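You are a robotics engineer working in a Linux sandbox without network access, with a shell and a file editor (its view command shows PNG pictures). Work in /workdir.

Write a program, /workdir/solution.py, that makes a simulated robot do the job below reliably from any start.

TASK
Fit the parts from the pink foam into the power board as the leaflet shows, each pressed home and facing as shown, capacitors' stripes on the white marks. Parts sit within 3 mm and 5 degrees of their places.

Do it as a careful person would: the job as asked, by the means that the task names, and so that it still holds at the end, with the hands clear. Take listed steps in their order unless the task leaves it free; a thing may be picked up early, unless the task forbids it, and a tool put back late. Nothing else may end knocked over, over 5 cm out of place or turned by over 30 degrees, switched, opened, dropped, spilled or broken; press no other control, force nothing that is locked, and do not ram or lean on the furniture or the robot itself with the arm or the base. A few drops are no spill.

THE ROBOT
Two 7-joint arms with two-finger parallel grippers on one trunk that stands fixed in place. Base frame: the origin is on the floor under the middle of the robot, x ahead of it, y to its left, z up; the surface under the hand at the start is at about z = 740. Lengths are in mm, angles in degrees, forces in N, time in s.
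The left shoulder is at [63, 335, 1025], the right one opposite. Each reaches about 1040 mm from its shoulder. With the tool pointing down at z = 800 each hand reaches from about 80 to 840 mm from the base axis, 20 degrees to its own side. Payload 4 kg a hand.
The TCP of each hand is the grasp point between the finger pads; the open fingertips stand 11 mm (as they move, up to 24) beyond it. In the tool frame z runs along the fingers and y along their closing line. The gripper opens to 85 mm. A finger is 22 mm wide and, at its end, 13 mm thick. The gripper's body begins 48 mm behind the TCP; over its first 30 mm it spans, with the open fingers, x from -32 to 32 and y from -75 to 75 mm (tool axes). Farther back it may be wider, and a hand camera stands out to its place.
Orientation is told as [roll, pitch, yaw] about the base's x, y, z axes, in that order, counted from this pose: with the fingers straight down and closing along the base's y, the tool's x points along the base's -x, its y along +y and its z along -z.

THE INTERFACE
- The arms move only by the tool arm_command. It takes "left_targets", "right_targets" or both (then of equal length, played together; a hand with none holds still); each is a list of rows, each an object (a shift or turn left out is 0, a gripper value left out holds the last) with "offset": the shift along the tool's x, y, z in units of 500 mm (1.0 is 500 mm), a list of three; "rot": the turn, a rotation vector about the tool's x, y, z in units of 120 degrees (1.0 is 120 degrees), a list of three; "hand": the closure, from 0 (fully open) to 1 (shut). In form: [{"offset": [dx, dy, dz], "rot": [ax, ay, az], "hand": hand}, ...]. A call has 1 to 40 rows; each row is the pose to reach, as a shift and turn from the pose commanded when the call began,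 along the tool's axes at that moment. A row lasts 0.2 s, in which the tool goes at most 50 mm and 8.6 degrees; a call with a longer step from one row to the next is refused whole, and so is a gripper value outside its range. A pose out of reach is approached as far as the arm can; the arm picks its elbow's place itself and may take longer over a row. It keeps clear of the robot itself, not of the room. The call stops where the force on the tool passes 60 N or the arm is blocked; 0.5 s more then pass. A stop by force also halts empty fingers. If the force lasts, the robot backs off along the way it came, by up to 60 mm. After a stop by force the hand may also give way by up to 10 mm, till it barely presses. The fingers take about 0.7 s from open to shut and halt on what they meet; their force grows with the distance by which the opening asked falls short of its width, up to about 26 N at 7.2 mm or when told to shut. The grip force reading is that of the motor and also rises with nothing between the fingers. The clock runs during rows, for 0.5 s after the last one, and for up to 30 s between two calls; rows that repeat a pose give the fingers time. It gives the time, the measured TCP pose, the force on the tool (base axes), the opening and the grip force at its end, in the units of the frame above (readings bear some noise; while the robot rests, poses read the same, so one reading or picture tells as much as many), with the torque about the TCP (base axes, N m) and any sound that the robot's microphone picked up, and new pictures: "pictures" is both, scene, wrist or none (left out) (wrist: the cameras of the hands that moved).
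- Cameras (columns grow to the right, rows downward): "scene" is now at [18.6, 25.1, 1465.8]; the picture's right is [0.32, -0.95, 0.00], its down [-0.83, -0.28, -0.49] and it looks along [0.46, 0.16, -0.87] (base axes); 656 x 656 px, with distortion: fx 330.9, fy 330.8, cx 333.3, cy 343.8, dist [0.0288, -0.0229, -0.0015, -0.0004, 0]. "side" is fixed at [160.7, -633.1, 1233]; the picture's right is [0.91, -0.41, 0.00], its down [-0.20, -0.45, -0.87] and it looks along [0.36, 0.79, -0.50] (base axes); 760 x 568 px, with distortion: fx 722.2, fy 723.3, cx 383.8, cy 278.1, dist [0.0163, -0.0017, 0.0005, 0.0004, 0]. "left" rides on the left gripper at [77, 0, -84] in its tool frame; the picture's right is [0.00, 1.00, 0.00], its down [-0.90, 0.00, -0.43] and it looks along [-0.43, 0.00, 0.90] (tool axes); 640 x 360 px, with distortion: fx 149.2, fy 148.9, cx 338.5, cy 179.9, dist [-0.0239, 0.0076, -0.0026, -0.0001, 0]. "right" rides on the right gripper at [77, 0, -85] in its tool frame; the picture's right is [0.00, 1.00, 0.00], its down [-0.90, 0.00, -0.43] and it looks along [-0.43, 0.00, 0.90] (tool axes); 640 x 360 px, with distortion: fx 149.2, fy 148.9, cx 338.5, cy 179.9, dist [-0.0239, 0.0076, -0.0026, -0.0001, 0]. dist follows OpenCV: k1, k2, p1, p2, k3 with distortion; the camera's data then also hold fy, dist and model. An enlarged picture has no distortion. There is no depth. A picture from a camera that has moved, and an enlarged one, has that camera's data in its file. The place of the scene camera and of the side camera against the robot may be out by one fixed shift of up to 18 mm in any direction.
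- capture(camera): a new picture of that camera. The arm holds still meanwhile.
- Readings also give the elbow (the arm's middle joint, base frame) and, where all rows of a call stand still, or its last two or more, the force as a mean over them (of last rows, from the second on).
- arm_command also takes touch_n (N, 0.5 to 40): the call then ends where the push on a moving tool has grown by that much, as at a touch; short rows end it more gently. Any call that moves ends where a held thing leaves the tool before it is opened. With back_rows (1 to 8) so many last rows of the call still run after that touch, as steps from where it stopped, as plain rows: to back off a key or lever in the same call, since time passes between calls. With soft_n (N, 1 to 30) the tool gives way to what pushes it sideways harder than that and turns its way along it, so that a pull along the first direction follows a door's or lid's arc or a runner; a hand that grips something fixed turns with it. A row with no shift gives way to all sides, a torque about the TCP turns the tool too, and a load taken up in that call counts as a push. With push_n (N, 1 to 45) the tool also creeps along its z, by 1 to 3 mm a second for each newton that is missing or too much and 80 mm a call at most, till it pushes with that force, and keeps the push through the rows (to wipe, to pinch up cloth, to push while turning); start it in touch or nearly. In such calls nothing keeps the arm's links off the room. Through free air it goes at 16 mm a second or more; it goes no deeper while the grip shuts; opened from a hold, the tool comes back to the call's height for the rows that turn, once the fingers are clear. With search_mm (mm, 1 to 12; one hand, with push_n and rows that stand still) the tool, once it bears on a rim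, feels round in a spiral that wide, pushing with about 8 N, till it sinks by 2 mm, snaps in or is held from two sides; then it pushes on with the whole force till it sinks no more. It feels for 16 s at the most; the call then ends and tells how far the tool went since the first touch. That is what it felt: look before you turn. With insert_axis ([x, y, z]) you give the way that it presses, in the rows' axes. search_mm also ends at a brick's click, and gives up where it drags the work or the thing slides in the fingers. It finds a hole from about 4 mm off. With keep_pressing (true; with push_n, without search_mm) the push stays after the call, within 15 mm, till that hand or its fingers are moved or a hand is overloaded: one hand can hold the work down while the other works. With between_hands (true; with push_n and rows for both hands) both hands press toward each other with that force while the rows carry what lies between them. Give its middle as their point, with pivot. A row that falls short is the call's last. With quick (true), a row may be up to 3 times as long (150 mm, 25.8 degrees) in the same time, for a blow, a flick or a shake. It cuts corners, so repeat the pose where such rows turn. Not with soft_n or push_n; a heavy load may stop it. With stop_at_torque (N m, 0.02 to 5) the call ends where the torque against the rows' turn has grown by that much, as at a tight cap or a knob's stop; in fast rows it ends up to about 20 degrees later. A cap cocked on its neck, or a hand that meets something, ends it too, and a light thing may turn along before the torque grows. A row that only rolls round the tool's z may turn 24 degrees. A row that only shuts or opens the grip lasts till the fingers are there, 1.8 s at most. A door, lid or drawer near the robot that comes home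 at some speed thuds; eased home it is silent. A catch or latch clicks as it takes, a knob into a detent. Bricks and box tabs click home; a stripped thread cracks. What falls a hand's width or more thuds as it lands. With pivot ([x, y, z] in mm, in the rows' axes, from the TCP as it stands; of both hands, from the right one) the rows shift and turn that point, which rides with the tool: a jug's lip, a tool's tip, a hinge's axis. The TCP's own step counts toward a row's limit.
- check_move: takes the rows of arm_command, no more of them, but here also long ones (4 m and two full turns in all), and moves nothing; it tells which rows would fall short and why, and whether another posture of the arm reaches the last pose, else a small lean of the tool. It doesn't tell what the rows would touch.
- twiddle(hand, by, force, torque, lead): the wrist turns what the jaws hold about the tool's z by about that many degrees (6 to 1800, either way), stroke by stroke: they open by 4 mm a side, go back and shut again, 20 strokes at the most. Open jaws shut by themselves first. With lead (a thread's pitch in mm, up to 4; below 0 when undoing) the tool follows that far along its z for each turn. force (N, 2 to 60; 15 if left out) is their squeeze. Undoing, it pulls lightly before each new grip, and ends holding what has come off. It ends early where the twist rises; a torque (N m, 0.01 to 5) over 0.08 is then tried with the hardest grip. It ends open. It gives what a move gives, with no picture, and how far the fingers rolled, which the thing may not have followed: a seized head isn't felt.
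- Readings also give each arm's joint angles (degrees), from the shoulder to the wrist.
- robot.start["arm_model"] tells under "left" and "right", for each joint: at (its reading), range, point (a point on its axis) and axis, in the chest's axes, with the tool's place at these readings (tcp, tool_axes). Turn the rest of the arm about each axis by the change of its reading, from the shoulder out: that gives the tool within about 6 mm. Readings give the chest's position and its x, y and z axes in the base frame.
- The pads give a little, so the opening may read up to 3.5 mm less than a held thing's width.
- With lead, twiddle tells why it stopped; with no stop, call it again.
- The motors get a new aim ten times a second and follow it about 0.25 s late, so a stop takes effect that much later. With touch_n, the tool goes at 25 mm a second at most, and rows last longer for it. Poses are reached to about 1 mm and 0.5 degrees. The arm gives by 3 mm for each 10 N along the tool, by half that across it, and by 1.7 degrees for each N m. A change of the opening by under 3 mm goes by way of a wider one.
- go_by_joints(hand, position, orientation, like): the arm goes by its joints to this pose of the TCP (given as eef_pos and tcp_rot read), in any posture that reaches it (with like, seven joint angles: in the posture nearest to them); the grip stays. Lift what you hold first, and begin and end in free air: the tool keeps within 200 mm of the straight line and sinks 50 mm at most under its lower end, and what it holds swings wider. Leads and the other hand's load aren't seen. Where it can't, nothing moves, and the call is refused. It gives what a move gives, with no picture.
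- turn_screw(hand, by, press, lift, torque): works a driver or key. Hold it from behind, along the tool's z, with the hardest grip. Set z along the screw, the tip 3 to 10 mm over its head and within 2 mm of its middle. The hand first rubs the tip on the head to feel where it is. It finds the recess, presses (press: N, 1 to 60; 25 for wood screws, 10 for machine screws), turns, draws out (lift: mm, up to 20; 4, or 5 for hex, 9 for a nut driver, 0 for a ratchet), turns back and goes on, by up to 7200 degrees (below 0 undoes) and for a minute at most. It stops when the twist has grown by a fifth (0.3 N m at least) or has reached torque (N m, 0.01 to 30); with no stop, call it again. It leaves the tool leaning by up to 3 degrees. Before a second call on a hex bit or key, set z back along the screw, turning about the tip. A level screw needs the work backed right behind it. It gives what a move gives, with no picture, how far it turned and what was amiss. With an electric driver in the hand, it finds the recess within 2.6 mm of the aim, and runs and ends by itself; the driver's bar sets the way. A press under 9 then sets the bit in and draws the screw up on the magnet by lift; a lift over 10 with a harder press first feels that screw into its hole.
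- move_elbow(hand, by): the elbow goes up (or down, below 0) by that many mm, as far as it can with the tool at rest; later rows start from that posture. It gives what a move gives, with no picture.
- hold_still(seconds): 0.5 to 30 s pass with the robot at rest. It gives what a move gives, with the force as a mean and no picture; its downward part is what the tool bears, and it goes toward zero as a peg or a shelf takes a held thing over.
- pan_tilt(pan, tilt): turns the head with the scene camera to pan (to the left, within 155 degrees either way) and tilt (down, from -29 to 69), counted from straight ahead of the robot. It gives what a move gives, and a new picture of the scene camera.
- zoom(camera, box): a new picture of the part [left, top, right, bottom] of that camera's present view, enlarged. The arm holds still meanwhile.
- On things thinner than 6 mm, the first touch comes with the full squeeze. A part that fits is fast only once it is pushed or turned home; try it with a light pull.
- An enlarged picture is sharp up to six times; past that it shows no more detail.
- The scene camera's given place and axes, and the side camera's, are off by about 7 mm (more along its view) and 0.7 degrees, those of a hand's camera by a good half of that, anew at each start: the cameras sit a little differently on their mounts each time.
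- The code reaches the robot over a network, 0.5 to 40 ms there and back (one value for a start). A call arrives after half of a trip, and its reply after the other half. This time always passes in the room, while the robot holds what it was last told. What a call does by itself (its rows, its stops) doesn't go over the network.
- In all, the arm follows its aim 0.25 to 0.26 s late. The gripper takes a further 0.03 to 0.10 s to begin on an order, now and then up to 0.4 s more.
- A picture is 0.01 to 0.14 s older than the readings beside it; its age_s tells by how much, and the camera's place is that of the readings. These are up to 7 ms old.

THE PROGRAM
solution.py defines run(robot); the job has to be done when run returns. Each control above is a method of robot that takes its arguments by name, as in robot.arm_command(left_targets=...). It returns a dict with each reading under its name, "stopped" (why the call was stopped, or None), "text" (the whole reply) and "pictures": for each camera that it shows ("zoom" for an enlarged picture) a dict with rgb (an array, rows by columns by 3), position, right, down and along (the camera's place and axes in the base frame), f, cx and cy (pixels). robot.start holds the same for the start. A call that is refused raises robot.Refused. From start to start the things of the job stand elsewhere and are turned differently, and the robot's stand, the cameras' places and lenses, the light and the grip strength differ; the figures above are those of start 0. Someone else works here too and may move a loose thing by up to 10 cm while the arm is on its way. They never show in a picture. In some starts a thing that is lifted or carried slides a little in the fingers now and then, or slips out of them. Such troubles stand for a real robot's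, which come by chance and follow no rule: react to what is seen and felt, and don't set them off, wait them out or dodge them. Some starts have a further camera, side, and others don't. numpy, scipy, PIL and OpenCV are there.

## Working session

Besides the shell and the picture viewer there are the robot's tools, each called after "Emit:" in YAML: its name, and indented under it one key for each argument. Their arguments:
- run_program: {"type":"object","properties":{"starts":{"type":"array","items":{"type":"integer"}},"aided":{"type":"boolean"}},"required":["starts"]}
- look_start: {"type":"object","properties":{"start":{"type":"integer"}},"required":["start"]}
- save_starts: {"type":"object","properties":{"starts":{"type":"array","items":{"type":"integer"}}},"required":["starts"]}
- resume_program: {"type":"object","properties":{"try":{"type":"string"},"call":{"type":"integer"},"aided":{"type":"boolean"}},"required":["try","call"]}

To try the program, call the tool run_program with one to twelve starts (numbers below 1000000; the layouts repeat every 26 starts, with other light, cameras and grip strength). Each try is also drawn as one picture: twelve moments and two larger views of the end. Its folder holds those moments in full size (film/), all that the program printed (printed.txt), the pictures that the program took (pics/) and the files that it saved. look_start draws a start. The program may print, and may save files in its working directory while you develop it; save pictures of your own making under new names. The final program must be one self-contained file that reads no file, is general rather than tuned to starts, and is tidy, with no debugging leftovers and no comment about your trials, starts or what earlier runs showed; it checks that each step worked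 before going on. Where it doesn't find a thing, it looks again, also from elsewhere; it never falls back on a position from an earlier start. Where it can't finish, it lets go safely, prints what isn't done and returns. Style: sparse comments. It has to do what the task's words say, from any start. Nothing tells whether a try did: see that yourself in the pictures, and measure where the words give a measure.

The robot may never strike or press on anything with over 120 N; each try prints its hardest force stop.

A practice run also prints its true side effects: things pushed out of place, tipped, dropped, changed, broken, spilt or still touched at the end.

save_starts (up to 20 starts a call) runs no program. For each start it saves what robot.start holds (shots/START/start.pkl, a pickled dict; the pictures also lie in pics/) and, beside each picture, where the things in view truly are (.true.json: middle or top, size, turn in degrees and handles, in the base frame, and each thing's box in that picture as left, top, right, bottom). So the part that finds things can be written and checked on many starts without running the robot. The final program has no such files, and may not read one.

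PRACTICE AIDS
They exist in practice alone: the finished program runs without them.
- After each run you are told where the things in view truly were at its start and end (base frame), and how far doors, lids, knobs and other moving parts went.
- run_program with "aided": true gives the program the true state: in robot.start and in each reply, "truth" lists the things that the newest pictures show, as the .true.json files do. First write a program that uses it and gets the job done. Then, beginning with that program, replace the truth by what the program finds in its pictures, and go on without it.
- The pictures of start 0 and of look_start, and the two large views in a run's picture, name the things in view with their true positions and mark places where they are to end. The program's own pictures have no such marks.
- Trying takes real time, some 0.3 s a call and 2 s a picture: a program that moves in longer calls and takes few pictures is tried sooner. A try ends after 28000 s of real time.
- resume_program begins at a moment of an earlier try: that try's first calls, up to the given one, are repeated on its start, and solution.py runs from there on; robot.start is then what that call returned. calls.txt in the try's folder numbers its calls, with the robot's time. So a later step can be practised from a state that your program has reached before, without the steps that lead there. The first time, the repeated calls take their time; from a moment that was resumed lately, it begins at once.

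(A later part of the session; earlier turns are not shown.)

```bash
cd /workdir; ls; wc -l src/*.py dev/*.py
```

```text
dev
mont.py
pics
runs
shots
solution.py
src
start0
tr.py
tr2.py
    99 src/a_geom.py
   193 src/b_view.py
   182 src/b_z_models.py
   275 src/c_fit.py
   280 src/c_world.py
   257 src/d_arm.py
   137 src/e_grasp.py
   455 src/f_job.py
    58 dev/ba.py
    63 dev/base.py
    40 dev/data.py
    29 dev/data2.py
    45 dev/exp_survey.py
    90 dev/fake.py
   105 dev/harness.py
    32 dev/kin0.py
     4 dev/load.py
    32 dev/off.py
   173 dev/old_d_arm.py
    11 dev/sheet.py
    29 dev/spy.py
    18 dev/t1.py
    23 dev/t10.py
    12 dev/t11.py
    10 dev/t12.py
    18 dev/t2.py
     6 dev/t20.py
    32 dev/t21.py
     8 dev/t22.py
    11 dev/t23.py
    11 dev/t24.py
    17 dev/t3.py
     8 dev/t4.py
    16 dev/t5.py
    40 dev/t6.py
    27 dev/t7.py
    15 dev/t8.py
    13 dev/t9.py
     9 dev/t_cal.py
  2883 total
```

```bash
cd /workdir; cat src/a_geom.py src/b_view.py
```

```text
"""Fits the parts of the power board in the leaflet's order.

Lying parts are picked from above by the right hand and handed to the left one, which takes them by
their top, sets their pins in the holes and presses them home. All poses come from the hand cameras,
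by fitting small solid models to the pictures. Lengths are in mm, angles in degrees.
"""
import itertools
from functools import cached_property

import cv2
import numpy as np
from scipy import ndimage
from scipy.optimize import least_squares, linear_sum_assignment
from scipy.spatial import ConvexHull, cKDTree
from scipy.spatial.transform import Rotation

cv2.setNumThreads(1)

X, Y, Z = np.eye(3)
TOOL_DOWN = np.diag([-1.0, 1.0, -1.0])


class Trouble(Exception):
    """A step did not work."""


class Lost(Trouble):
    """A thing is not where it was thought to be."""


def unit(v):
    v = np.asarray(v, float)
    return v / np.maximum(np.linalg.norm(v, axis=-1, keepdims=True), 1e-9)


def turn(axis, degrees):
    x, y, z = axis
    k = np.array([[0, -z, y], [z, 0, -x], [-y, x, 0]])
    a = np.radians(degrees)
    return np.eye(3) + np.sin(a) * k + (1 - np.cos(a)) * k @ k


def rotvec(R):
    return Rotation.from_matrix(R).as_rotvec(degrees=True)


def from_rotvec(w):
    return Rotation.from_rotvec(w, degrees=True).as_matrix()


def angle(a, b):
    return np.degrees(np.arccos(np.clip(unit(a) @ unit(b), -1, 1)))


def heading(v):
    return np.degrees(np.arctan2(v[1], v[0]))


def wrap(degrees):
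    return (degrees + 180) % 360 - 180


def align(a, b):
    """The least rotation that takes direction a to b."""
    axis = np.cross(a, b)
    if np.linalg.norm(axis) < 1e-8:
        axis = np.cross(a, X if abs(unit(a)[0]) < 0.9 else Y)
    return turn(unit(axis), angle(a, b))


class Pose:
    def __init__(self, p=(0, 0, 0), R=np.eye(3)):
        self.p, self.R = np.array(p, float), np.array(R, float)

    def __matmul__(self, other):
        return Pose(self.p + self.R @ other.p, self.R @ other.R)

    def __call__(self, points):
        return np.asarray(points, float) @ self.R.T + self.p

    def inv(self):
        return Pose(-self.R.T @ self.p, self.R.T)

    def moved(self, d):
        return Pose(self.p + d, self.R)

    def along(self, d):
        return Pose(self.p + self.R @ np.asarray(d, float), self.R)

    def turned(self, R, about):
        return Pose(about + R @ (self.p - about), R @ self.R)

    def gap(self, other):
        return np.linalg.norm(self.p - other.p), np.linalg.norm(rotvec(self.R.T @ other.R))


def upright(p, yaw, pitch=0.0):
    """A tool pose that points down, pitched about its closing line."""
    return Pose(p, turn(Z, yaw) @ turn(Y, pitch) @ TOOL_DOWN)


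# ---------------------------------------------------------------- pictures

class Lens:
    """How a camera really sits on its mount, against what is told."""

    def __init__(self):
        self.fix, self.gain = Pose(), 1.0


class View:
    def __init__(self, picture, lens, covers=()):
        self.rgb, self.lens, self.covers = picture['rgb'], lens, list(covers)
        axes = Rotation.from_matrix(np.array([picture['right'], picture['down'], picture['along']]).T)
        self.told = Pose(picture['position'], axes.as_matrix())
        self.f, self.centre = picture['f'], np.array([picture['cx'], picture['cy']])
        self.size = np.array(self.rgb.shape[1::-1])

    @property
    def pose(self):
        return self.told @ self.lens.fix

    @cached_property
    def bins(self):
        return colour_bins(self.rgb).astype(np.uint16)

    @property
    def matrix(self):
        f, back = self.f * self.lens.gain, self.pose.inv()
        return np.array([[f, 0, self.centre[0]], [0, f, self.centre[1]], [0, 0, 1]]) @ np.c_[back.R, back.p]

    def project(self, points):
        M = self.matrix
        q = np.asarray(points, float) @ M[:, :3].T + M[:, 3]
        return q[..., :2] / np.maximum(q[..., 2:], 1e-3)

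    def shows(self, points, margin=0):
        uv = self.project(points)
        return ((uv >= margin) & (uv <= self.size - 1 - margin)).all(-1)

    def rays(self, uv):
        xy = (np.asarray(uv, float) - self.centre) / (self.f * self.lens.gain)
        return np.concatenate([xy, np.ones_like(xy[..., :1])], -1) @ self.pose.R.T

    def on_level(self, uv, z):
        rays, eye = self.rays(uv), self.pose.p
        return eye + rays * (z - eye[2]) / np.minimum(rays[..., 2:], -1e-3)

    def scale(self, point):
        """Pixels per mm at a point."""
        return self.f / max(self.pose.inv()(point)[2], 1)

    def silhouette(self, solids, margin=0):
        """The pixels that the solids take up."""
        mask = np.zeros(self.rgb.shape[:2], np.uint8)
        for solid in solids:
            ahead = solid.corners[self.pose.inv()(solid.corners)[:, 2] > 10]
            if len(ahead) > 2:
                cv2.fillConvexPoly(mask, cv2.convexHull(self.project(ahead).astype(np.int32)), 1)
        return cv2.dilate(mask, np.ones((2 * margin + 1,) * 2)) > 0

    def flatten(self, image, grid, z):
        """An image of this view as it lies on a level, with 0 where nothing is seen."""
        to_grid = np.array([[grid.step, 0, grid.low[0]], [0, grid.step, grid.low[1]], [0, 0, z], [0, 0, 1]])
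        H = self.matrix @ to_grid
        flat = cv2.warpPerspective(image, H, grid.shape[::-1], flags=cv2.INTER_LINEAR | cv2.WARP_INVERSE_MAP)
        flat[H[2, 0] * np.arange(grid.shape[1]) + H[2, 1] * np.arange(grid.shape[0])[:, None] + H[2, 2] <= 0] = 0
        return flat


def stitch(pictures):
    """One picture from several enlarged ones that a camera took from one place."""
    f = min(picture['f'] for picture in pictures)
    spans = np.array([(np.array([(0, 0), picture['rgb'].shape[1::-1]]) - (picture['cx'], picture['cy'])) * f / picture['f']
                      for picture in pictures])
    low, size = spans[:, 0].min(0), (spans[:, 1].max(0) - spans[:, 0].min(0)).astype(int)
    total = 0
    for picture, span in zip(pictures, spans):
        rows, columns = (np.minimum(np.arange(n), np.arange(n)[::-1]) + 1.0 for n in picture['rgb'].shape[:2])
        weight = np.outer(rows, columns).astype(np.float32)[..., None]
        shift = np.c_[np.eye(2) * f / picture['f'], span[0] - low]
        total = total + cv2.warpAffine(np.dstack([picture['rgb'] * weight, weight]), shift, tuple(size.tolist()))
    rgb = np.rint(total[..., :3] / np.maximum(total[..., 3:], 1e-6)).astype(np.uint8)
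    return dict(pictures[0], rgb=rgb, f=f, cx=-low[0], cy=-low[1])


class Grid:
    """Cells on the table: columns run along x, rows along y."""

    def __init__(self, centre, reach, step):
        self.low, self.step = np.asarray(centre[:2]) - reach, step
        self.shape = tuple(int(n) for n in (np.ones(2) * reach * 2 / step + 1)[::-1])

    def points(self, z=0.0):
        rows, columns = np.indices(self.shape)
        return np.dstack([self.at(rows, columns), np.broadcast_to(z, self.shape)])

    def at(self, rows, columns):
        return self.low + self.step * np.stack([columns, rows], -1)

    def cells(self, points):
        index = np.rint((np.asarray(points)[..., :2] - self.low) / self.step).astype(int)
        return np.clip(index[..., 1], 0, self.shape[0] - 1), np.clip(index[..., 0], 0, self.shape[1] - 1)


def hue_mask(rgb, low, high, saturation, value=40):
    h, s, v = cv2.split(cv2.cvtColor(rgb, cv2.COLOR_RGB2HSV))
    return ((h.astype(int) * 2 - low) % 360 <= (high - low) % 360) & (s >= saturation) & (v >= value)


def pinkish(rgb):
    return hue_mask(rgb, 335, 14, 30, 110) & ~hue_mask(rgb, 335, 14, 150)


def orange(rgb):
    return hue_mask(rgb, 22, 44, 140, 70)


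def printed_board(rgb):
    return orange(rgb) | (rgb.min(-1) > 0.7 * rgb.max(-1)) & (rgb[..., 0] > 110)


def find_dots(view, centre, ground):
    """Pixels of the small dark holes in a level face of the given colour."""
    grid = Grid(centre, 160, 0.4)
    red = view.flatten(view.rgb[..., 0].astype(np.float32), grid, centre[2])
    plain = view.flatten(ground(view.rgb).astype(np.float32), grid, centre[2])
    blur = lambda image, mm: cv2.GaussianBlur(image, (0, 0), mm / grid.step)
    dark = 1 - blur(red, 0.8) / (blur(red, 2.5) + 1)
    ring = np.hypot(*np.mgrid[-10:11, -10:11]) * grid.step
    ring = ((ring > 2.8) & (ring < 4)).astype(np.float32)
    ringed = cv2.filter2D(plain, -1, ring / ring.sum()) > 0.6
    rows, columns = np.nonzero((dark == cv2.dilate(dark, np.ones((7, 7)))) & (dark > 0.2) & ringed)
    found = []
    for r, c in zip(rows, columns):
        patch = dark[r - 1:r + 2, c - 1:c + 2]
        if patch.shape != (3, 3):
            continue
        slope = np.array([patch[1, 2] - patch[1, 0], patch[2, 1] - patch[0, 1]]) / 2
        cross = (patch[2, 2] + patch[0, 0] - patch[0, 2] - patch[2, 0]) / 4
        bend = np.array([[patch[1] @ [1, -2, 1], cross], [cross, patch[:, 1] @ [1, -2, 1]]])
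        if np.linalg.det(bend) > 0.19 * np.trace(bend) ** 2:
            found.append([*(grid.at(r, c) - np.linalg.solve(bend, slope) * grid.step), centre[2]])
    found = np.reshape(found, (-1, 3))
    return view.project(found[view.shows(found, 8)])


def best_shift(moving, fixed, reach, tolerance):
    """The shift that lays most of the moving points on fixed ones, and how many."""
    shifts = (fixed[None] - moving[:, None]).reshape(-1, 2)
    shifts = shifts[np.linalg.norm(shifts, axis=1) < reach]
    if not len(shifts):
        return np.zeros(2), 0
    near = np.linalg.norm(shifts[None] - shifts[:, None], axis=2) / tolerance
    best = np.clip(1 - near ** 2, 0, 1).sum(1).argmax()
    return shifts[near[best] < 1].mean(0), int((near[best] < 1).sum())


def calibrate(views, centre, ground):
    """Finds the mount of a camera from the holes of one face, seen from all sides. Gives the face's height."""
    lens, dots = views[0].lens, [find_dots(view, centre, ground) for view in views]

    def spots(x):
        lens.fix, lens.gain = Pose(x[:3], from_rotvec(x[3:6])), 1 + x[6] / 100
        return [view.on_level(uv, centre[2] + x[7])[:, :2] for view, uv in zip(views, dots)]

    def misses(x, groups):
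        points = np.vstack(spots(x))
        counts = np.bincount(groups)
        means = np.c_[np.bincount(groups, points[:, 0]), np.bincount(groups, points[:, 1])] / counts[:, None]
        return (points - means[groups])[counts[groups] > 1].ravel()

    x, usual = np.zeros(8), np.array([4, 4, 4, 0.5, 0.5, 0.5, 0.2, 15])
    for reach, tolerance in ((20, 2.4), (5, 1.5), (1, 0.8)):
        known, groups = np.zeros((0, 2)), []
        for points in spots(x):
            for point in points + best_shift(points, known, reach, tolerance)[0]:
                gaps = np.linalg.norm(known - point, axis=1)
                if len(gaps) and gaps.min() < tolerance:
                    groups.append(gaps.argmin())
                else:
                    groups.append(len(known))
                    known = np.vstack([known, point])
        groups = np.array(groups, int)
        if len(groups) - len(known) < 30:
            spots(np.zeros(8))
            raise Trouble('too few holes were seen to calibrate a camera')
        x = least_squares(lambda x: np.r_[misses(x, groups), 0.15 * x / usual], x, loss='cauchy',
                          f_scale=tolerance / 4).x
    left = misses(x, groups)
    lens.report = (x, len(groups), len(known), np.median(np.abs(left)), left.std())
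    return centre[2] + x[7]
```

```bash
cd /workdir; cat src/b_z_models.py src/c_fit.py
```

```text
# ---------------------------------------------------------------- models

PIN = 6.0

# Each paint: its colour in full light, its darkest shade, and how much it takes on the tints around it.
PAINTS = {
    'white': ((235, 230, 220), 0.45, 0.07), 'beige': ((240, 222, 160), 0.4, 0.06),
    'yellow': ((235, 195, 35), 0.45, 0.05), 'red': ((205, 50, 42), 0.4, 0.06),
    'cyan': ((40, 150, 190), 0.45, 0.05), 'blue': ((40, 65, 175), 0.4, 0.06),
    'green': ((45, 140, 70), 0.28, 0.07), 'black': ((52, 50, 48), 0.25, 0.05),
    'copper': ((175, 70, 18), 0.25, 0.08), 'brown': ((88, 54, 43), 0.4, 0.05),
    'metal': ((215, 210, 205), 0.35, 0.05),
}


class Solid:
    """A convex body of one paint."""

    def __init__(self, corners, paint=None, planes=None):
        self.corners, self.paint = np.asarray(corners, float), paint
        self.planes = np.unique(ConvexHull(corners).equations.round(5), axis=0) if planes is None else planes

    def placed(self, pose):
        normals = self.planes[:, :3] @ pose.R.T
        return Solid(pose(self.corners), self.paint, np.c_[normals, self.planes[:, 3] - normals @ pose.p])

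    def distance(self, points):
        """At most the distance of the points from the body; below 0 inside."""
        return (points @ self.planes[:, :3].T + self.planes[:, 3]).max(-1)


def block(xs, ys, zs, paint=None, bevel=0.0):
    spans = np.array([(-s / 2, s / 2) if np.isscalar(s) else s for s in (xs, ys, zs)], float)
    signs = np.array(list(itertools.product((-1, 1), repeat=3)))
    halves = np.abs(spans[:, 1] - spans[:, 0]) / 2 - bevel * (1 - np.eye(3))
    return Solid(spans.mean(1) + (signs[:, None] * halves).reshape(-1, 3), paint)


def lathe(profile, paint, pose=Pose(), angles=np.arange(0, 360, 15)):
    a = np.radians(angles)
    return Solid(pose(np.vstack([np.c_[r * np.cos(a), r * np.sin(a), 0 * a + z] for r, z in profile])), paint)


def plain_box(width, depth, height, paint, bevel):
    return [block(width, depth, (0, height), paint, bevel)]


def printed_box(width, depth, height, paint, ink):
    lines = [block(width * share, (y - depth / 20, y + depth / 20), (height - 0.5, height + 0.1), ink)
             for share, y in ((0.7, -0.22 * depth), (0.42, 0), (0.7, 0.22 * depth))]
    return plain_box(width, depth, height, paint, 0.9) + lines


def socket(width, paint):
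    walls = [block(width, (s * 4.2, s * 5), (2, 13), paint) for s in (-1, 1)]
    ends = [block((s * (width / 2 - 0.8), s * width / 2), 10, (2, 13), paint) for s in (-1, 1)]
    return [block(width, 10, (0, 2), paint)] + walls + ends


def can(width, height, paint):
    r = width / 2
    stripe = [(r + 0.1, 0.12 * height), (r + 0.1, height - 0.8), (r - 0.7, height + 0.1), (0.78 * r, height + 0.1)]
    return [lathe([(r - 0.6, 0), (r, 0.8), (r, height - 0.9), (r - 0.8, height)], paint),
            lathe([(0.76 * r, height - 1), (0.76 * r, height + 0.15)], 'metal'),
            lathe(stripe, 'white', angles=np.linspace(151, 209, 5))]


def choke():
    coil = lathe([(8.6, -9.5), (8.6, 9.5)], 'copper', Pose((0, 0, 12.6), turn(Y, 90)), np.arange(0, 360, 20))
    ends = [block((s * 9, s * 13), 18, (3, 23.5), 'black') for s in (-1, 1)]
    return ends + [block(26, 18, (0, 4.3), 'black'), block(26, 6.8, (21, 25), 'black'),
                   block(1.4, 17.8, (3, 21.7), 'black'), coil]


def transformer(width, depth, height, paint):
    return [block(0.645 * width, 0.91 * depth, (2, height), paint, 1.6 + width / 36),
            block(0.74 * width, depth, (0, 3.6 + width / 36), 'black'),
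            block(width - 0.4, 0.5 * depth, (0, 0.885 * height), 'black', 0.7),
            block(width, 0.26 * depth, (0.13 * height, 0.885 * height + 0.3), paint),
            block(0.44 * width, (-0.38 * depth, -0.165 * depth), (height - 1, height + 0.15), 'white')]


def heat_sink():
    fins = [block((x - 0.55, x + 0.55), (1, 9.3), (0, 33), 'metal') for x in np.linspace(-19.3, 19.3, 7)]
    screw = lathe([(2.3, 5.5), (2.3, 7.2)], 'metal', Pose((0, 0, 17.6), turn(X, 90)), np.arange(0, 360, 45))
    return [block(39.7, (-1, 1.6), (0, 33), 'metal'), block(15, (-6, -1), (2, 22.5), 'black'), screw] + fins


def skin(solids, step):
    """Points spread over the outside of some solids."""
    points = []
    for solid in solids:
        low, high = solid.corners.min(0), solid.corners.max(0)
        ticks = [np.linspace(a, b, int((b - a) / step) + 2) for a, b in zip(low, high)]
        lattice = np.stack(np.meshgrid(*ticks), -1).reshape(-1, 3)
        out = lattice @ solid.planes[:, :3].T + solid.planes[:, 3]
        lattice -= out.max(1, keepdims=True) * solid.planes[out.argmax(1), :3]
        points.append(lattice[(np.abs(out.max(1)) < 0.5 * step) & (solid.distance(lattice) < 0.3)])
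    points = np.vstack(points)
    return points[np.min([solid.distance(points) for solid in solids], 0) > -0.2]


class Kind:
    """A sort of part. Its frame is that of the board, with the origin under its body when it is home."""

    def __init__(self, name, body, pins, faces=False, rolls=False):
        self.name, self.faces, self.rolls = name, faces, rolls
        self.pins = np.array([(-pins / 2, 0), (pins / 2, 0)] if np.isscalar(pins) else pins, float)
        legs = [lathe([(0.15, -PIN), (0.65, 1.3 - PIN), (0.65, 0.5)], 'metal', Pose((*pin, 0)), np.arange(0, 360, 60))
                for pin in self.pins]
        self.solids = body + legs
        corners = np.vstack([solid.corners for solid in body])
        self.low, self.high = corners.min(0), corners.max(0)
        self.height = round(self.high[2])
        self.hull = Solid(np.vstack([solid.corners for solid in self.solids]))
        self.middle = (self.low + self.high) / 2
        self.radius = np.linalg.norm(self.hull.corners - self.middle, axis=1).max()
        self.paints = list(dict.fromkeys(solid.paint for solid in self.solids))
        self.skin = skin(self.solids, 1.4)
        self.stencils = None


KINDS = {
    'AC': Kind('mains connector', socket(14, 'white'), 8),
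    'DC': Kind('output connector', socket(22, 'beige'), 16),
    'C4': Kind('film capacitor', printed_box(24, 9, 17, 'red', 'white'), 20),
    'CX': Kind('mains capacitor', printed_box(22, 11, 18, 'yellow', 'black'), 15),
    'BD': Kind('rectifier', printed_box(26, 6, 20, 'black', 'white'), 18),
    'RY': Kind('relay', printed_box(20, 15, 20, 'cyan', 'white'), 12),
    'C2': Kind('green capacitor', can(16, 25, 'green'), 7.5, faces=True, rolls=True),
    'C3': Kind('blue capacitor', can(13, 21, 'blue'), 5, faces=True, rolls=True),
    'LF': Kind('line choke', choke(), 18),
    'T1': Kind('main transformer', transformer(44, 48, 32, 'yellow'), [(-12, -20), (12, -20), (0, 20)], faces=True),
    'T2': Kind('standby transformer', transformer(23, 22, 20, 'green'), 13, faces=True),
    'HS': Kind('heat sink', heat_sink(), 30, faces=True),
    'C1': Kind('bulk capacitor', can(29.7, 40, 'brown'), 10, faces=True, rolls=True),
}

# The places on the board, in the order of the leaflet's steps.
STEPS = [
    [('AC', -103, -62), ('DC', 104, 20)],
    [('C4', -50, -20), ('CX', -64, -62), ('CX', -98, 20)],
    [('BD', -50, 62), ('RY', -18, -62)],
    [('C3', 68, -62), ('C3', 102, -62), ('C2', 66, -20), ('C2', 102, -20), ('C2', 66, 20)],
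    [('LF', -98, -20), ('LF', -98, 62)],
    [('T2', 28, -62), ('T1', 12, 0)],
    [('HS', 5, 62), ('HS', 75, 62)],
    [('C1', -48, 20)],
]


def fingertip(opening):
    """How far the fingers reach beyond the TCP."""
    return np.sqrt(57.5 ** 2 - (opening / 2 - 5.5) ** 2) - 33


def hand_boxes(opening, width=None):
    """The spans in x, y and z of the pieces of a hand, while it closes from the opening to the width."""
    width = opening if width is None else width
    inner, outer, tip = width / 2, opening / 2, fingertip(width)
    finger = [(11, inner, outer + 7.5, tip - 38, tip), (8, outer + 7, outer + 13.5, tip - 40, tip - 5),
              (14, inner + 2, outer + 18, tip - 50, tip - 36), (20, 0, outer + 35, -80, tip - 45)]
    boxes = [((-x, x), sorted((s * a, s * b)), (back, front)) for x, a, b, back, front in finger for s in (-1, 1)]
    boxes += [((-38, 38), (-42, 42), (-140, -48)), ((30, 98), (-14, 14), (-130, -72)),
              ((-58, -30), (-25, 25), (-120, -75)), ((-45, 82), (-48, 48), (-170, -138)),
              ((-50, 50), (-50, 50), (-330, -170))]
    return np.array(boxes, float)


def hand_solids(opening):
    return [block(*box) for box in hand_boxes(opening)[:9]]


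def hand_points(opening, boxes=np.s_[:], step=9):
    points = []
    for box in hand_boxes(opening)[boxes]:
        ticks = [np.linspace(a, b, int((b - a) / (step if box[2, 1] > -100 else 3 * step)) + 2) for a, b in box]
        lattice = np.stack(np.meshgrid(*ticks), -1).reshape(-1, 3)
        points.append(lattice[(lattice[..., None] == box).any((1, 2))])
    return np.vstack(points)


# ---------------------------------------------------------------- fitting models to pictures

RANDOM = np.random.default_rng(0)
BOUNCES = np.log([(1, 1, 1), (1, 1, 1), (0.88, 1.02, 1.1), (1.28, 0.86, 0.87), (1.2, 1.0, 0.7)])


def colour_bins(rgb):
    coarse = (np.sqrt(np.clip(rgb, 0, 255) + 20.0) * 2.9 - 12.9).astype(np.int32)
    return (coarse[..., 0] * 36 + coarse[..., 1]) * 36 + coarse[..., 2]


def density(rgb):
    counts = np.bincount(colour_bins(rgb).ravel(), minlength=36 ** 3).astype(np.float32)
    return ndimage.gaussian_filter(counts.reshape(36, 36, 36), 0.55, truncate=2).ravel() / max(counts.sum(), 1)


def paint_density(colour, darkest, tint, n=60000):
    shade = np.exp(RANDOM.uniform(np.log(darkest), np.log(1.35), (n, 1)))
    bounce = BOUNCES[RANDOM.integers(0, len(BOUNCES), n)] * RANDOM.random((n, 1))
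    tints = np.exp((RANDOM.normal(0, tint, (n, 3)) + bounce) * np.clip(1.6 - shade, 0.5, 1.2))
    sheen = RANDOM.exponential(0.04 * max(colour), (n, 1)) * shade ** 2
    return density(shade * tints * colour + sheen + RANDOM.normal(0, 3, (n, 3)))


DENSITY = {name: paint_density(*paint) for name, paint in PAINTS.items()}


def surroundings(pixels):
    """The density of colours that are no part: those given, also in shadow, and a little of any."""
    pixels = pixels[::max(len(pixels) // 4000, 1)]
    return density(np.vstack([pixels, pixels, pixels * 0.8, pixels * 0.6])) + 3e-5


def likeness(bins, paints, background):
    """From -1 to 1: how much more the pixels look like one of the paints than like the background."""
    own, other = np.max([DENSITY[paint] for paint in paints], 0)[bins], background[bins]
    return (own - other) / (own + other)


def blur(image, pixels):
    return cv2.GaussianBlur(image, (0, 0), max(pixels, 0.3))


class Window:
    """A small square picture from the eye, centred on a target, with step mm to a pixel there."""

    def __init__(self, eye, target, reach, step):
        along = unit(target - eye)
        right = unit(np.cross(along, (0.3, 0.2, 1) if abs(along[2]) < 0.8 else (1, 0.3, 0.2)))
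        self.eye, self.step, self.half = eye, step, int(reach / step)
        self.size, self.range = 2 * self.half + 1, np.linalg.norm(target - eye)
        f = self.range / step
        K = np.array([[f, 0, self.half], [0, f, self.half], [0, 0, 1]]) @ [right, np.cross(along, right), along]
        self.matrix, self.to_ray = np.c_[K, -K @ eye], np.linalg.inv(K)

    def draw(self, solids):
        """For each pixel the inverse depth, the index of the solid in front (else -1) and its normal."""
        n = self.size
        near, owner, normal = np.zeros((n, n), np.float32), np.full((n, n), -1), np.zeros((n, n, 3), np.float32)
        for index, solid in enumerate(solids):
            q = solid.corners @ self.matrix[:, :3].T + self.matrix[:, 3]
            low, high = np.zeros(2, int), np.full(2, n)
            if q[:, 2].min() > 1:
                uv = q[:, :2] / q[:, 2:]
                low, high = np.clip(uv.min(0), 0, n).astype(int), np.clip(uv.max(0) + 1, 0, n).astype(int)
            above = solid.planes[:, :3] @ self.eye + solid.planes[:, 3] + 1e-7
            front = above > 0
            if (low >= high).any() or not front.any():
                continue
            a, b, c = (-(solid.planes[:, :3] @ self.to_ray).T / above).astype(np.float32)[..., None, None]
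            u, v = (np.arange(low[k], high[k], dtype=np.float32) for k in (0, 1))
            s = a * u + (b * v[:, None] + c)
            enter, cut = s[front], np.s_[low[1]:high[1], low[0]:high[0]]
            first = enter.min(0)
            hit = (first > s[~front].max(0)) & (first > near[cut])
            near[cut][hit], owner[cut][hit] = first[hit], index
            normal[cut][hit] = solid.planes[front, :3][enter[:, hit].argmin(0)]
        return near, owner, normal


def stencil(kind, eye, band, count, covers=(), step=None):
    """Probes of a part seen from the eye (in its frame): place, channel, and weight above or below 0.

    Channel 0 tells edges, 1 any paint of the part, and the others one paint each.
    """
    window = Window(eye, kind.middle, 1.08 * kind.radius + 2.5 * band, step or max(band / 2.5, kind.radius / 45))
    near, owner, normal = window.draw(kind.solids)
    paint = np.array([kind.paints.index(solid.paint) for solid in kind.solids] + [-1])[owner]
    edges = np.zeros(near.shape, np.float32)
    for a, b in ((np.s_[1:], np.s_[:-1]), (np.s_[:, 1:], np.s_[:, :-1])):
        jump = np.abs(near[a] - near[b]) * window.range ** 2 > 1.5 + 3 * window.step
        edge = (paint[a] != paint[b]) | jump | (paint[a] >= 0) & ((normal[a] * normal[b]).sum(-1) < 0.8)
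        edges[a] += edge
        edges[b] += edge
    wide = band / window.step
    inside = (owner >= 0).astype(np.float32)
    layers = [blur(np.minimum(edges, 1), 0.4 * wide), inside]
    layers += [(paint == k).astype(np.float32) for k in range(len(kind.paints))]
    weights = np.array([layer - share * blur(layer, wide) for layer, share in zip(layers, [1] + [0.9] * 9)])
    weights[0] *= 0.5 * np.abs(weights[1:]).sum() / np.abs(weights[0]).sum()
    spread = (blur(near, wide) + 1e-9 / window.range) / (blur(inside, wide) + 1e-9)
    near = np.where(owner >= 0, near, spread)
    total = np.abs(weights).sum()
    if covers:
        front, cover, _ = window.draw(covers)
        clutter = np.array([solid.paint != 'ground' for solid in covers] + [False])[cover]
        hidden = ((front > near) | clutter & (owner < 0)).astype(np.uint8)
        weights *= cv2.dilate(hidden, np.ones((2 * int(wide / 2) + 3,) * 2)) == 0
    sums = np.cumsum(np.abs(weights), dtype=float)
    picks = np.searchsorted(sums, (np.arange(count) + RANDOM.random(count)) * sums[-1] / count)
    channel, v, u = np.unravel_index(np.minimum(picks, len(sums) - 1), weights.shape)
    points = eye + np.c_[u, v, np.ones(count)] @ window.to_ray.T / near[v, u, None]
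    weight = np.sign(weights[channel, v, u]) * sums[-1] / total / count
    return np.c_[points, np.ones(count)].T.astype(np.float32), channel.astype(np.float32), weight.astype(np.float32)


class Sight:
    """What one view shows around a point, in the channels of a kind's stencils."""

    def __init__(self, view, kind, centre, slack=6, others=()):
        self.view, self.kind = view, kind
        scale = view.scale(centre)
        reach = 1.25 * kind.radius + slack + 6
        self.window = window = Window(view.pose.p, centre, reach, max(0.9 / scale, reach / 85))
        H, size = view.matrix[:, :3] @ window.to_ray, (window.size,) * 2
        warp = lambda image, **border: cv2.warpPerspective(
            image, H, size, flags=cv2.INTER_LINEAR | cv2.WARP_INVERSE_MAP, **border)
        self.rgb = warp(blur(view.rgb, 0.4 * window.step * scale), borderMode=cv2.BORDER_REPLICATE)
        seen = warp(np.ones(view.rgb.shape[:2], np.float32)) > 0.99
        self.covers = view.covers + list(others)
        far = np.hypot(*(np.indices(size) - window.half)) * window.step > kind.radius + slack / 2
        bins, around = colour_bins(self.rgb), far & seen
        for paint in kind.paints:
            alike = around & (DENSITY[paint][bins] > 2e-4)
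            if alike.sum() < 0.25 * around.sum():
                around &= ~alike
        background = surroundings(self.rgb[around])
        log = blur(np.log(self.rgb + np.float32(25)), 0.7)
        slope = np.sqrt((cv2.Sobel(log, -1, 1, 0) ** 2 + cv2.Sobel(log, -1, 0, 1) ** 2).mean(-1))
        maps = [2 * slope / (slope + 0.25) - 1, likeness(bins, kind.paints, background)]
        maps += [likeness(bins, [paint], background) for paint in kind.paints]
        seen[[0, -1]] = seen[:, [0, -1]] = False
        self.maps, self.seen = np.array(maps, np.float32), seen

    def soften(self, mm):
        self.stack = np.vstack([blur(layer, mm / self.window.step) * self.seen for layer in self.maps])

    def score(self, frames, points, channel, weight):
        """How well the probes agree with the picture, for each of the 4 x 4 frames."""
        q = (self.window.matrix @ frames).astype(np.float32) @ points
        v = np.clip(q[:, 1] / q[:, 2], 0, self.window.size - 1) + channel * self.window.size
        return (cv2.remap(self.stack, q[:, 0] / q[:, 2], v, cv2.INTER_LINEAR) * weight).sum(-1)


def frames_of(kind, turns, middles):
    frames = np.tile(np.eye(4), (len(middles), 1, 1))
    frames[:, :3, :3], frames[:, :3, 3] = turns, middles - turns @ kind.middle
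    return frames


def sphere(n):
    z, a = 1 - (2 * np.arange(n) + 1) / n, np.arange(n) * np.pi * (3 - 5 ** 0.5)
    return np.c_[np.sqrt(1 - z * z) * np.cos(a), np.sqrt(1 - z * z) * np.sin(a), z]


DIRECTIONS = sphere(200)


def rough_score(kind, sights, turns, middles):
    band = 1 + kind.radius / 16
    if kind.stencils is None:
        made = [stencil(kind, kind.middle + 280 * d, band, 160, step=kind.radius / 26) for d in DIRECTIONS]
        kind.stencils = [np.array(part) for part in zip(*made)]
    frames, total = frames_of(kind, turns, middles), 0
    for sight in sights:
        pick = (((sight.window.eye - middles)[:, None] @ turns)[:, 0] @ DIRECTIONS.T).argmax(1)
        total += sight.score(frames, *(part[pick] for part in kind.stencils))
    return total / len(sights)


def search(kind, sights, spot, floor, n=2400):
    """The best pose of a part near a spot, with no other guess. floor gives the height that bears it."""
    for sight in sights:
        sight.soften(0.6 + kind.radius / 50)
    rests = Rotation.from_rotvec([[0, 0, 0], [180, 0, 0], [0, 90, 0], [0, -90, 0]] + 2 * [[90, 0, 0], [-90, 0, 0]],
                                 degrees=True)[RANDOM.integers(0, 8, n)]
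    spin = lambda: Rotation.from_rotvec(RANDOM.uniform(0, 2 * np.pi, (n, 1)) * Z)
    turns = (spin() * (rests * spin() if kind.rolls else rests)).as_matrix()
    odd = np.arange(n) % 3 == 0
    turns[odd] = Rotation.from_quat(RANDOM.normal(size=(odd.sum(), 4))).as_matrix()
    middles = spot + RANDOM.normal(0, 1 + kind.radius / 6, (n, 3))
    drop = -(turns[:, 2] @ (kind.hull.corners - kind.middle).T).min(1)
    levels = floor(middles + RANDOM.normal(0, 8, (n, 3)))
    sunk = (turns[:, 2, 2] > 0.9) * RANDOM.choice([0, PIN], n)
    middles[:, 2] = levels + drop - sunk + odd * RANDOM.uniform(0, 4, n)
    scores = rough_score(kind, sights, turns, middles)
    for keep, brood, size in ((90, 10, 1.0), (50, 14, 0.75), (24, 22, 0.55), (12, 30, 0.4), (5, 50, 0.25)):
        order, kept = np.argsort(-scores)[:600], []
        while len(order) and len(kept) < keep:
            kept.append(order[0])
            alike = np.einsum('nij,ij->n', turns[order], turns[order[0]]) > 1 + 2 * np.cos(np.radians(18))
            order = order[~alike | (np.linalg.norm(middles[order] - middles[order[0]], axis=1) > 4)]
        parents = np.repeat(kept, brood)
        twist = Rotation.from_rotvec(RANDOM.normal(0, size, (len(parents), 3)) * [7, 7, 10], degrees=True)
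        new = twist.as_matrix() @ turns[parents], middles[parents] + RANDOM.normal(0, size * (1 + kind.radius / 20), (len(parents), 3))
        scores = np.r_[scores[kept], rough_score(kind, sights, *new)]
        turns, middles = np.vstack([turns[kept], new[0]]), np.vstack([middles[kept], new[1]])
    frame = frames_of(kind, turns, middles)[scores.argmax()]
    return Pose(frame[:3, 3], frame[:3, :3]), scores.max()


SPREAD = (2, 2, 2, 6, 6, 8)


def refine(kind, sights, pose, spread=SPREAD, axes=np.eye(3), bands=(2.0, 1.2, 0.8), pull=0.002, least_shown=0.75):
    """Improves a pose by the cross-entropy method. spread is its doubt along and about the axes."""
    spread, start = np.array(spread, float), pose(kind.middle)
    mean, cover = np.zeros(6), np.eye(6)

    def frames(x):
        twist = Rotation.from_rotvec((x[:, 3:] * spread[3:]) @ axes.T, degrees=True).as_matrix()
        return frames_of(kind, twist @ pose.R, start + (x[:, :3] * spread[:3]) @ axes.T)

    def pose_at(x):
        frame = frames(x[None])[0]
        return Pose(frame[:3, 3], frame[:3, :3])

    for band in bands:
        back, probes = pose_at(mean).inv(), []
        for sight in sights:
            wide = max(band, 1.6 * sight.window.step)
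            sight.soften(0.3 * wide)
            covers = [solid.placed(back) for solid in sight.covers]
            probes.append(stencil(kind, back(sight.window.eye), wide, 1800 // (len(sights) + 1) + 200, covers))
        shown = max(sum(np.abs(weight).sum() for _, _, weight in probes), least_shown * len(sights))
        agree = lambda f: sum(sight.score(f, *probe) for sight, probe in zip(sights, probes)) / shown
        for _ in range(5):
            x = RANDOM.normal(size=(40, 6)) @ np.linalg.cholesky(cover).T
            x = mean + np.vstack([x, -x])
            best = x[np.argsort(pull * (x ** 2).sum(1) - agree(frames(x)))[:14]]
            cover = 0.45 * cover + 0.55 * (best - mean).T @ (best - mean) / len(best) + 1e-5 * np.eye(6)
            mean = best.mean(0)
        cover = 1.5 * cover
    return pose_at(mean), float(agree(frames(mean[None]))[0])


def lookalikes(kind, pose, turns_over):
    """Poses in which the part fills nearly the same room."""
    spins = [turn(Z, a) for a in (range(0, 360, 45) if kind.rolls else (0, 180) if kind.faces else (0,))]
    if turns_over:
        size, swaps = kind.high - kind.low, []
        for R in Rotation.create_group('O').as_matrix():
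            if np.abs(np.abs(R) @ size - size).max() < 0.25 * size.max() and \
                    not any(np.allclose(R, other @ turn(Z, 180)) or kind.rolls and np.allclose(R @ Z, other @ Z)
                            for other in swaps):
                swaps.append(R)
        spins = [swap @ spin for swap in swaps for spin in spins]
    return [pose @ Pose(kind.middle - R @ kind.middle, R) for R in spins]


def settle(kind, sights, pose, turns_over=True, **doubt):
    """The best of a pose and its lookalikes, its score, and by how much it beats the next one."""
    tries = [refine(kind, sights, other, bands=(2.0, 1.4), **doubt) for other in lookalikes(kind, pose, turns_over)]
    tries.sort(key=lambda result: -result[1])
    best = tries[0][0]
    rivals = [score for other, score in tries if differ(kind, best, other) > 50]
    return (*refine(kind, sights, best, **dict(doubt, spread=0.4 * np.array(doubt.get('spread', SPREAD))), bands=(1.1, 0.8)),
            tries[0][1] - max(rivals, default=0))


def differ(kind, a, b):
    """The angle between two poses of a part, but for a half turn that changes nothing."""
    return min(a.gap(b)[1], 180 if kind.faces else a.gap(b @ Pose(R=turn(Z, 180)))[1])
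```

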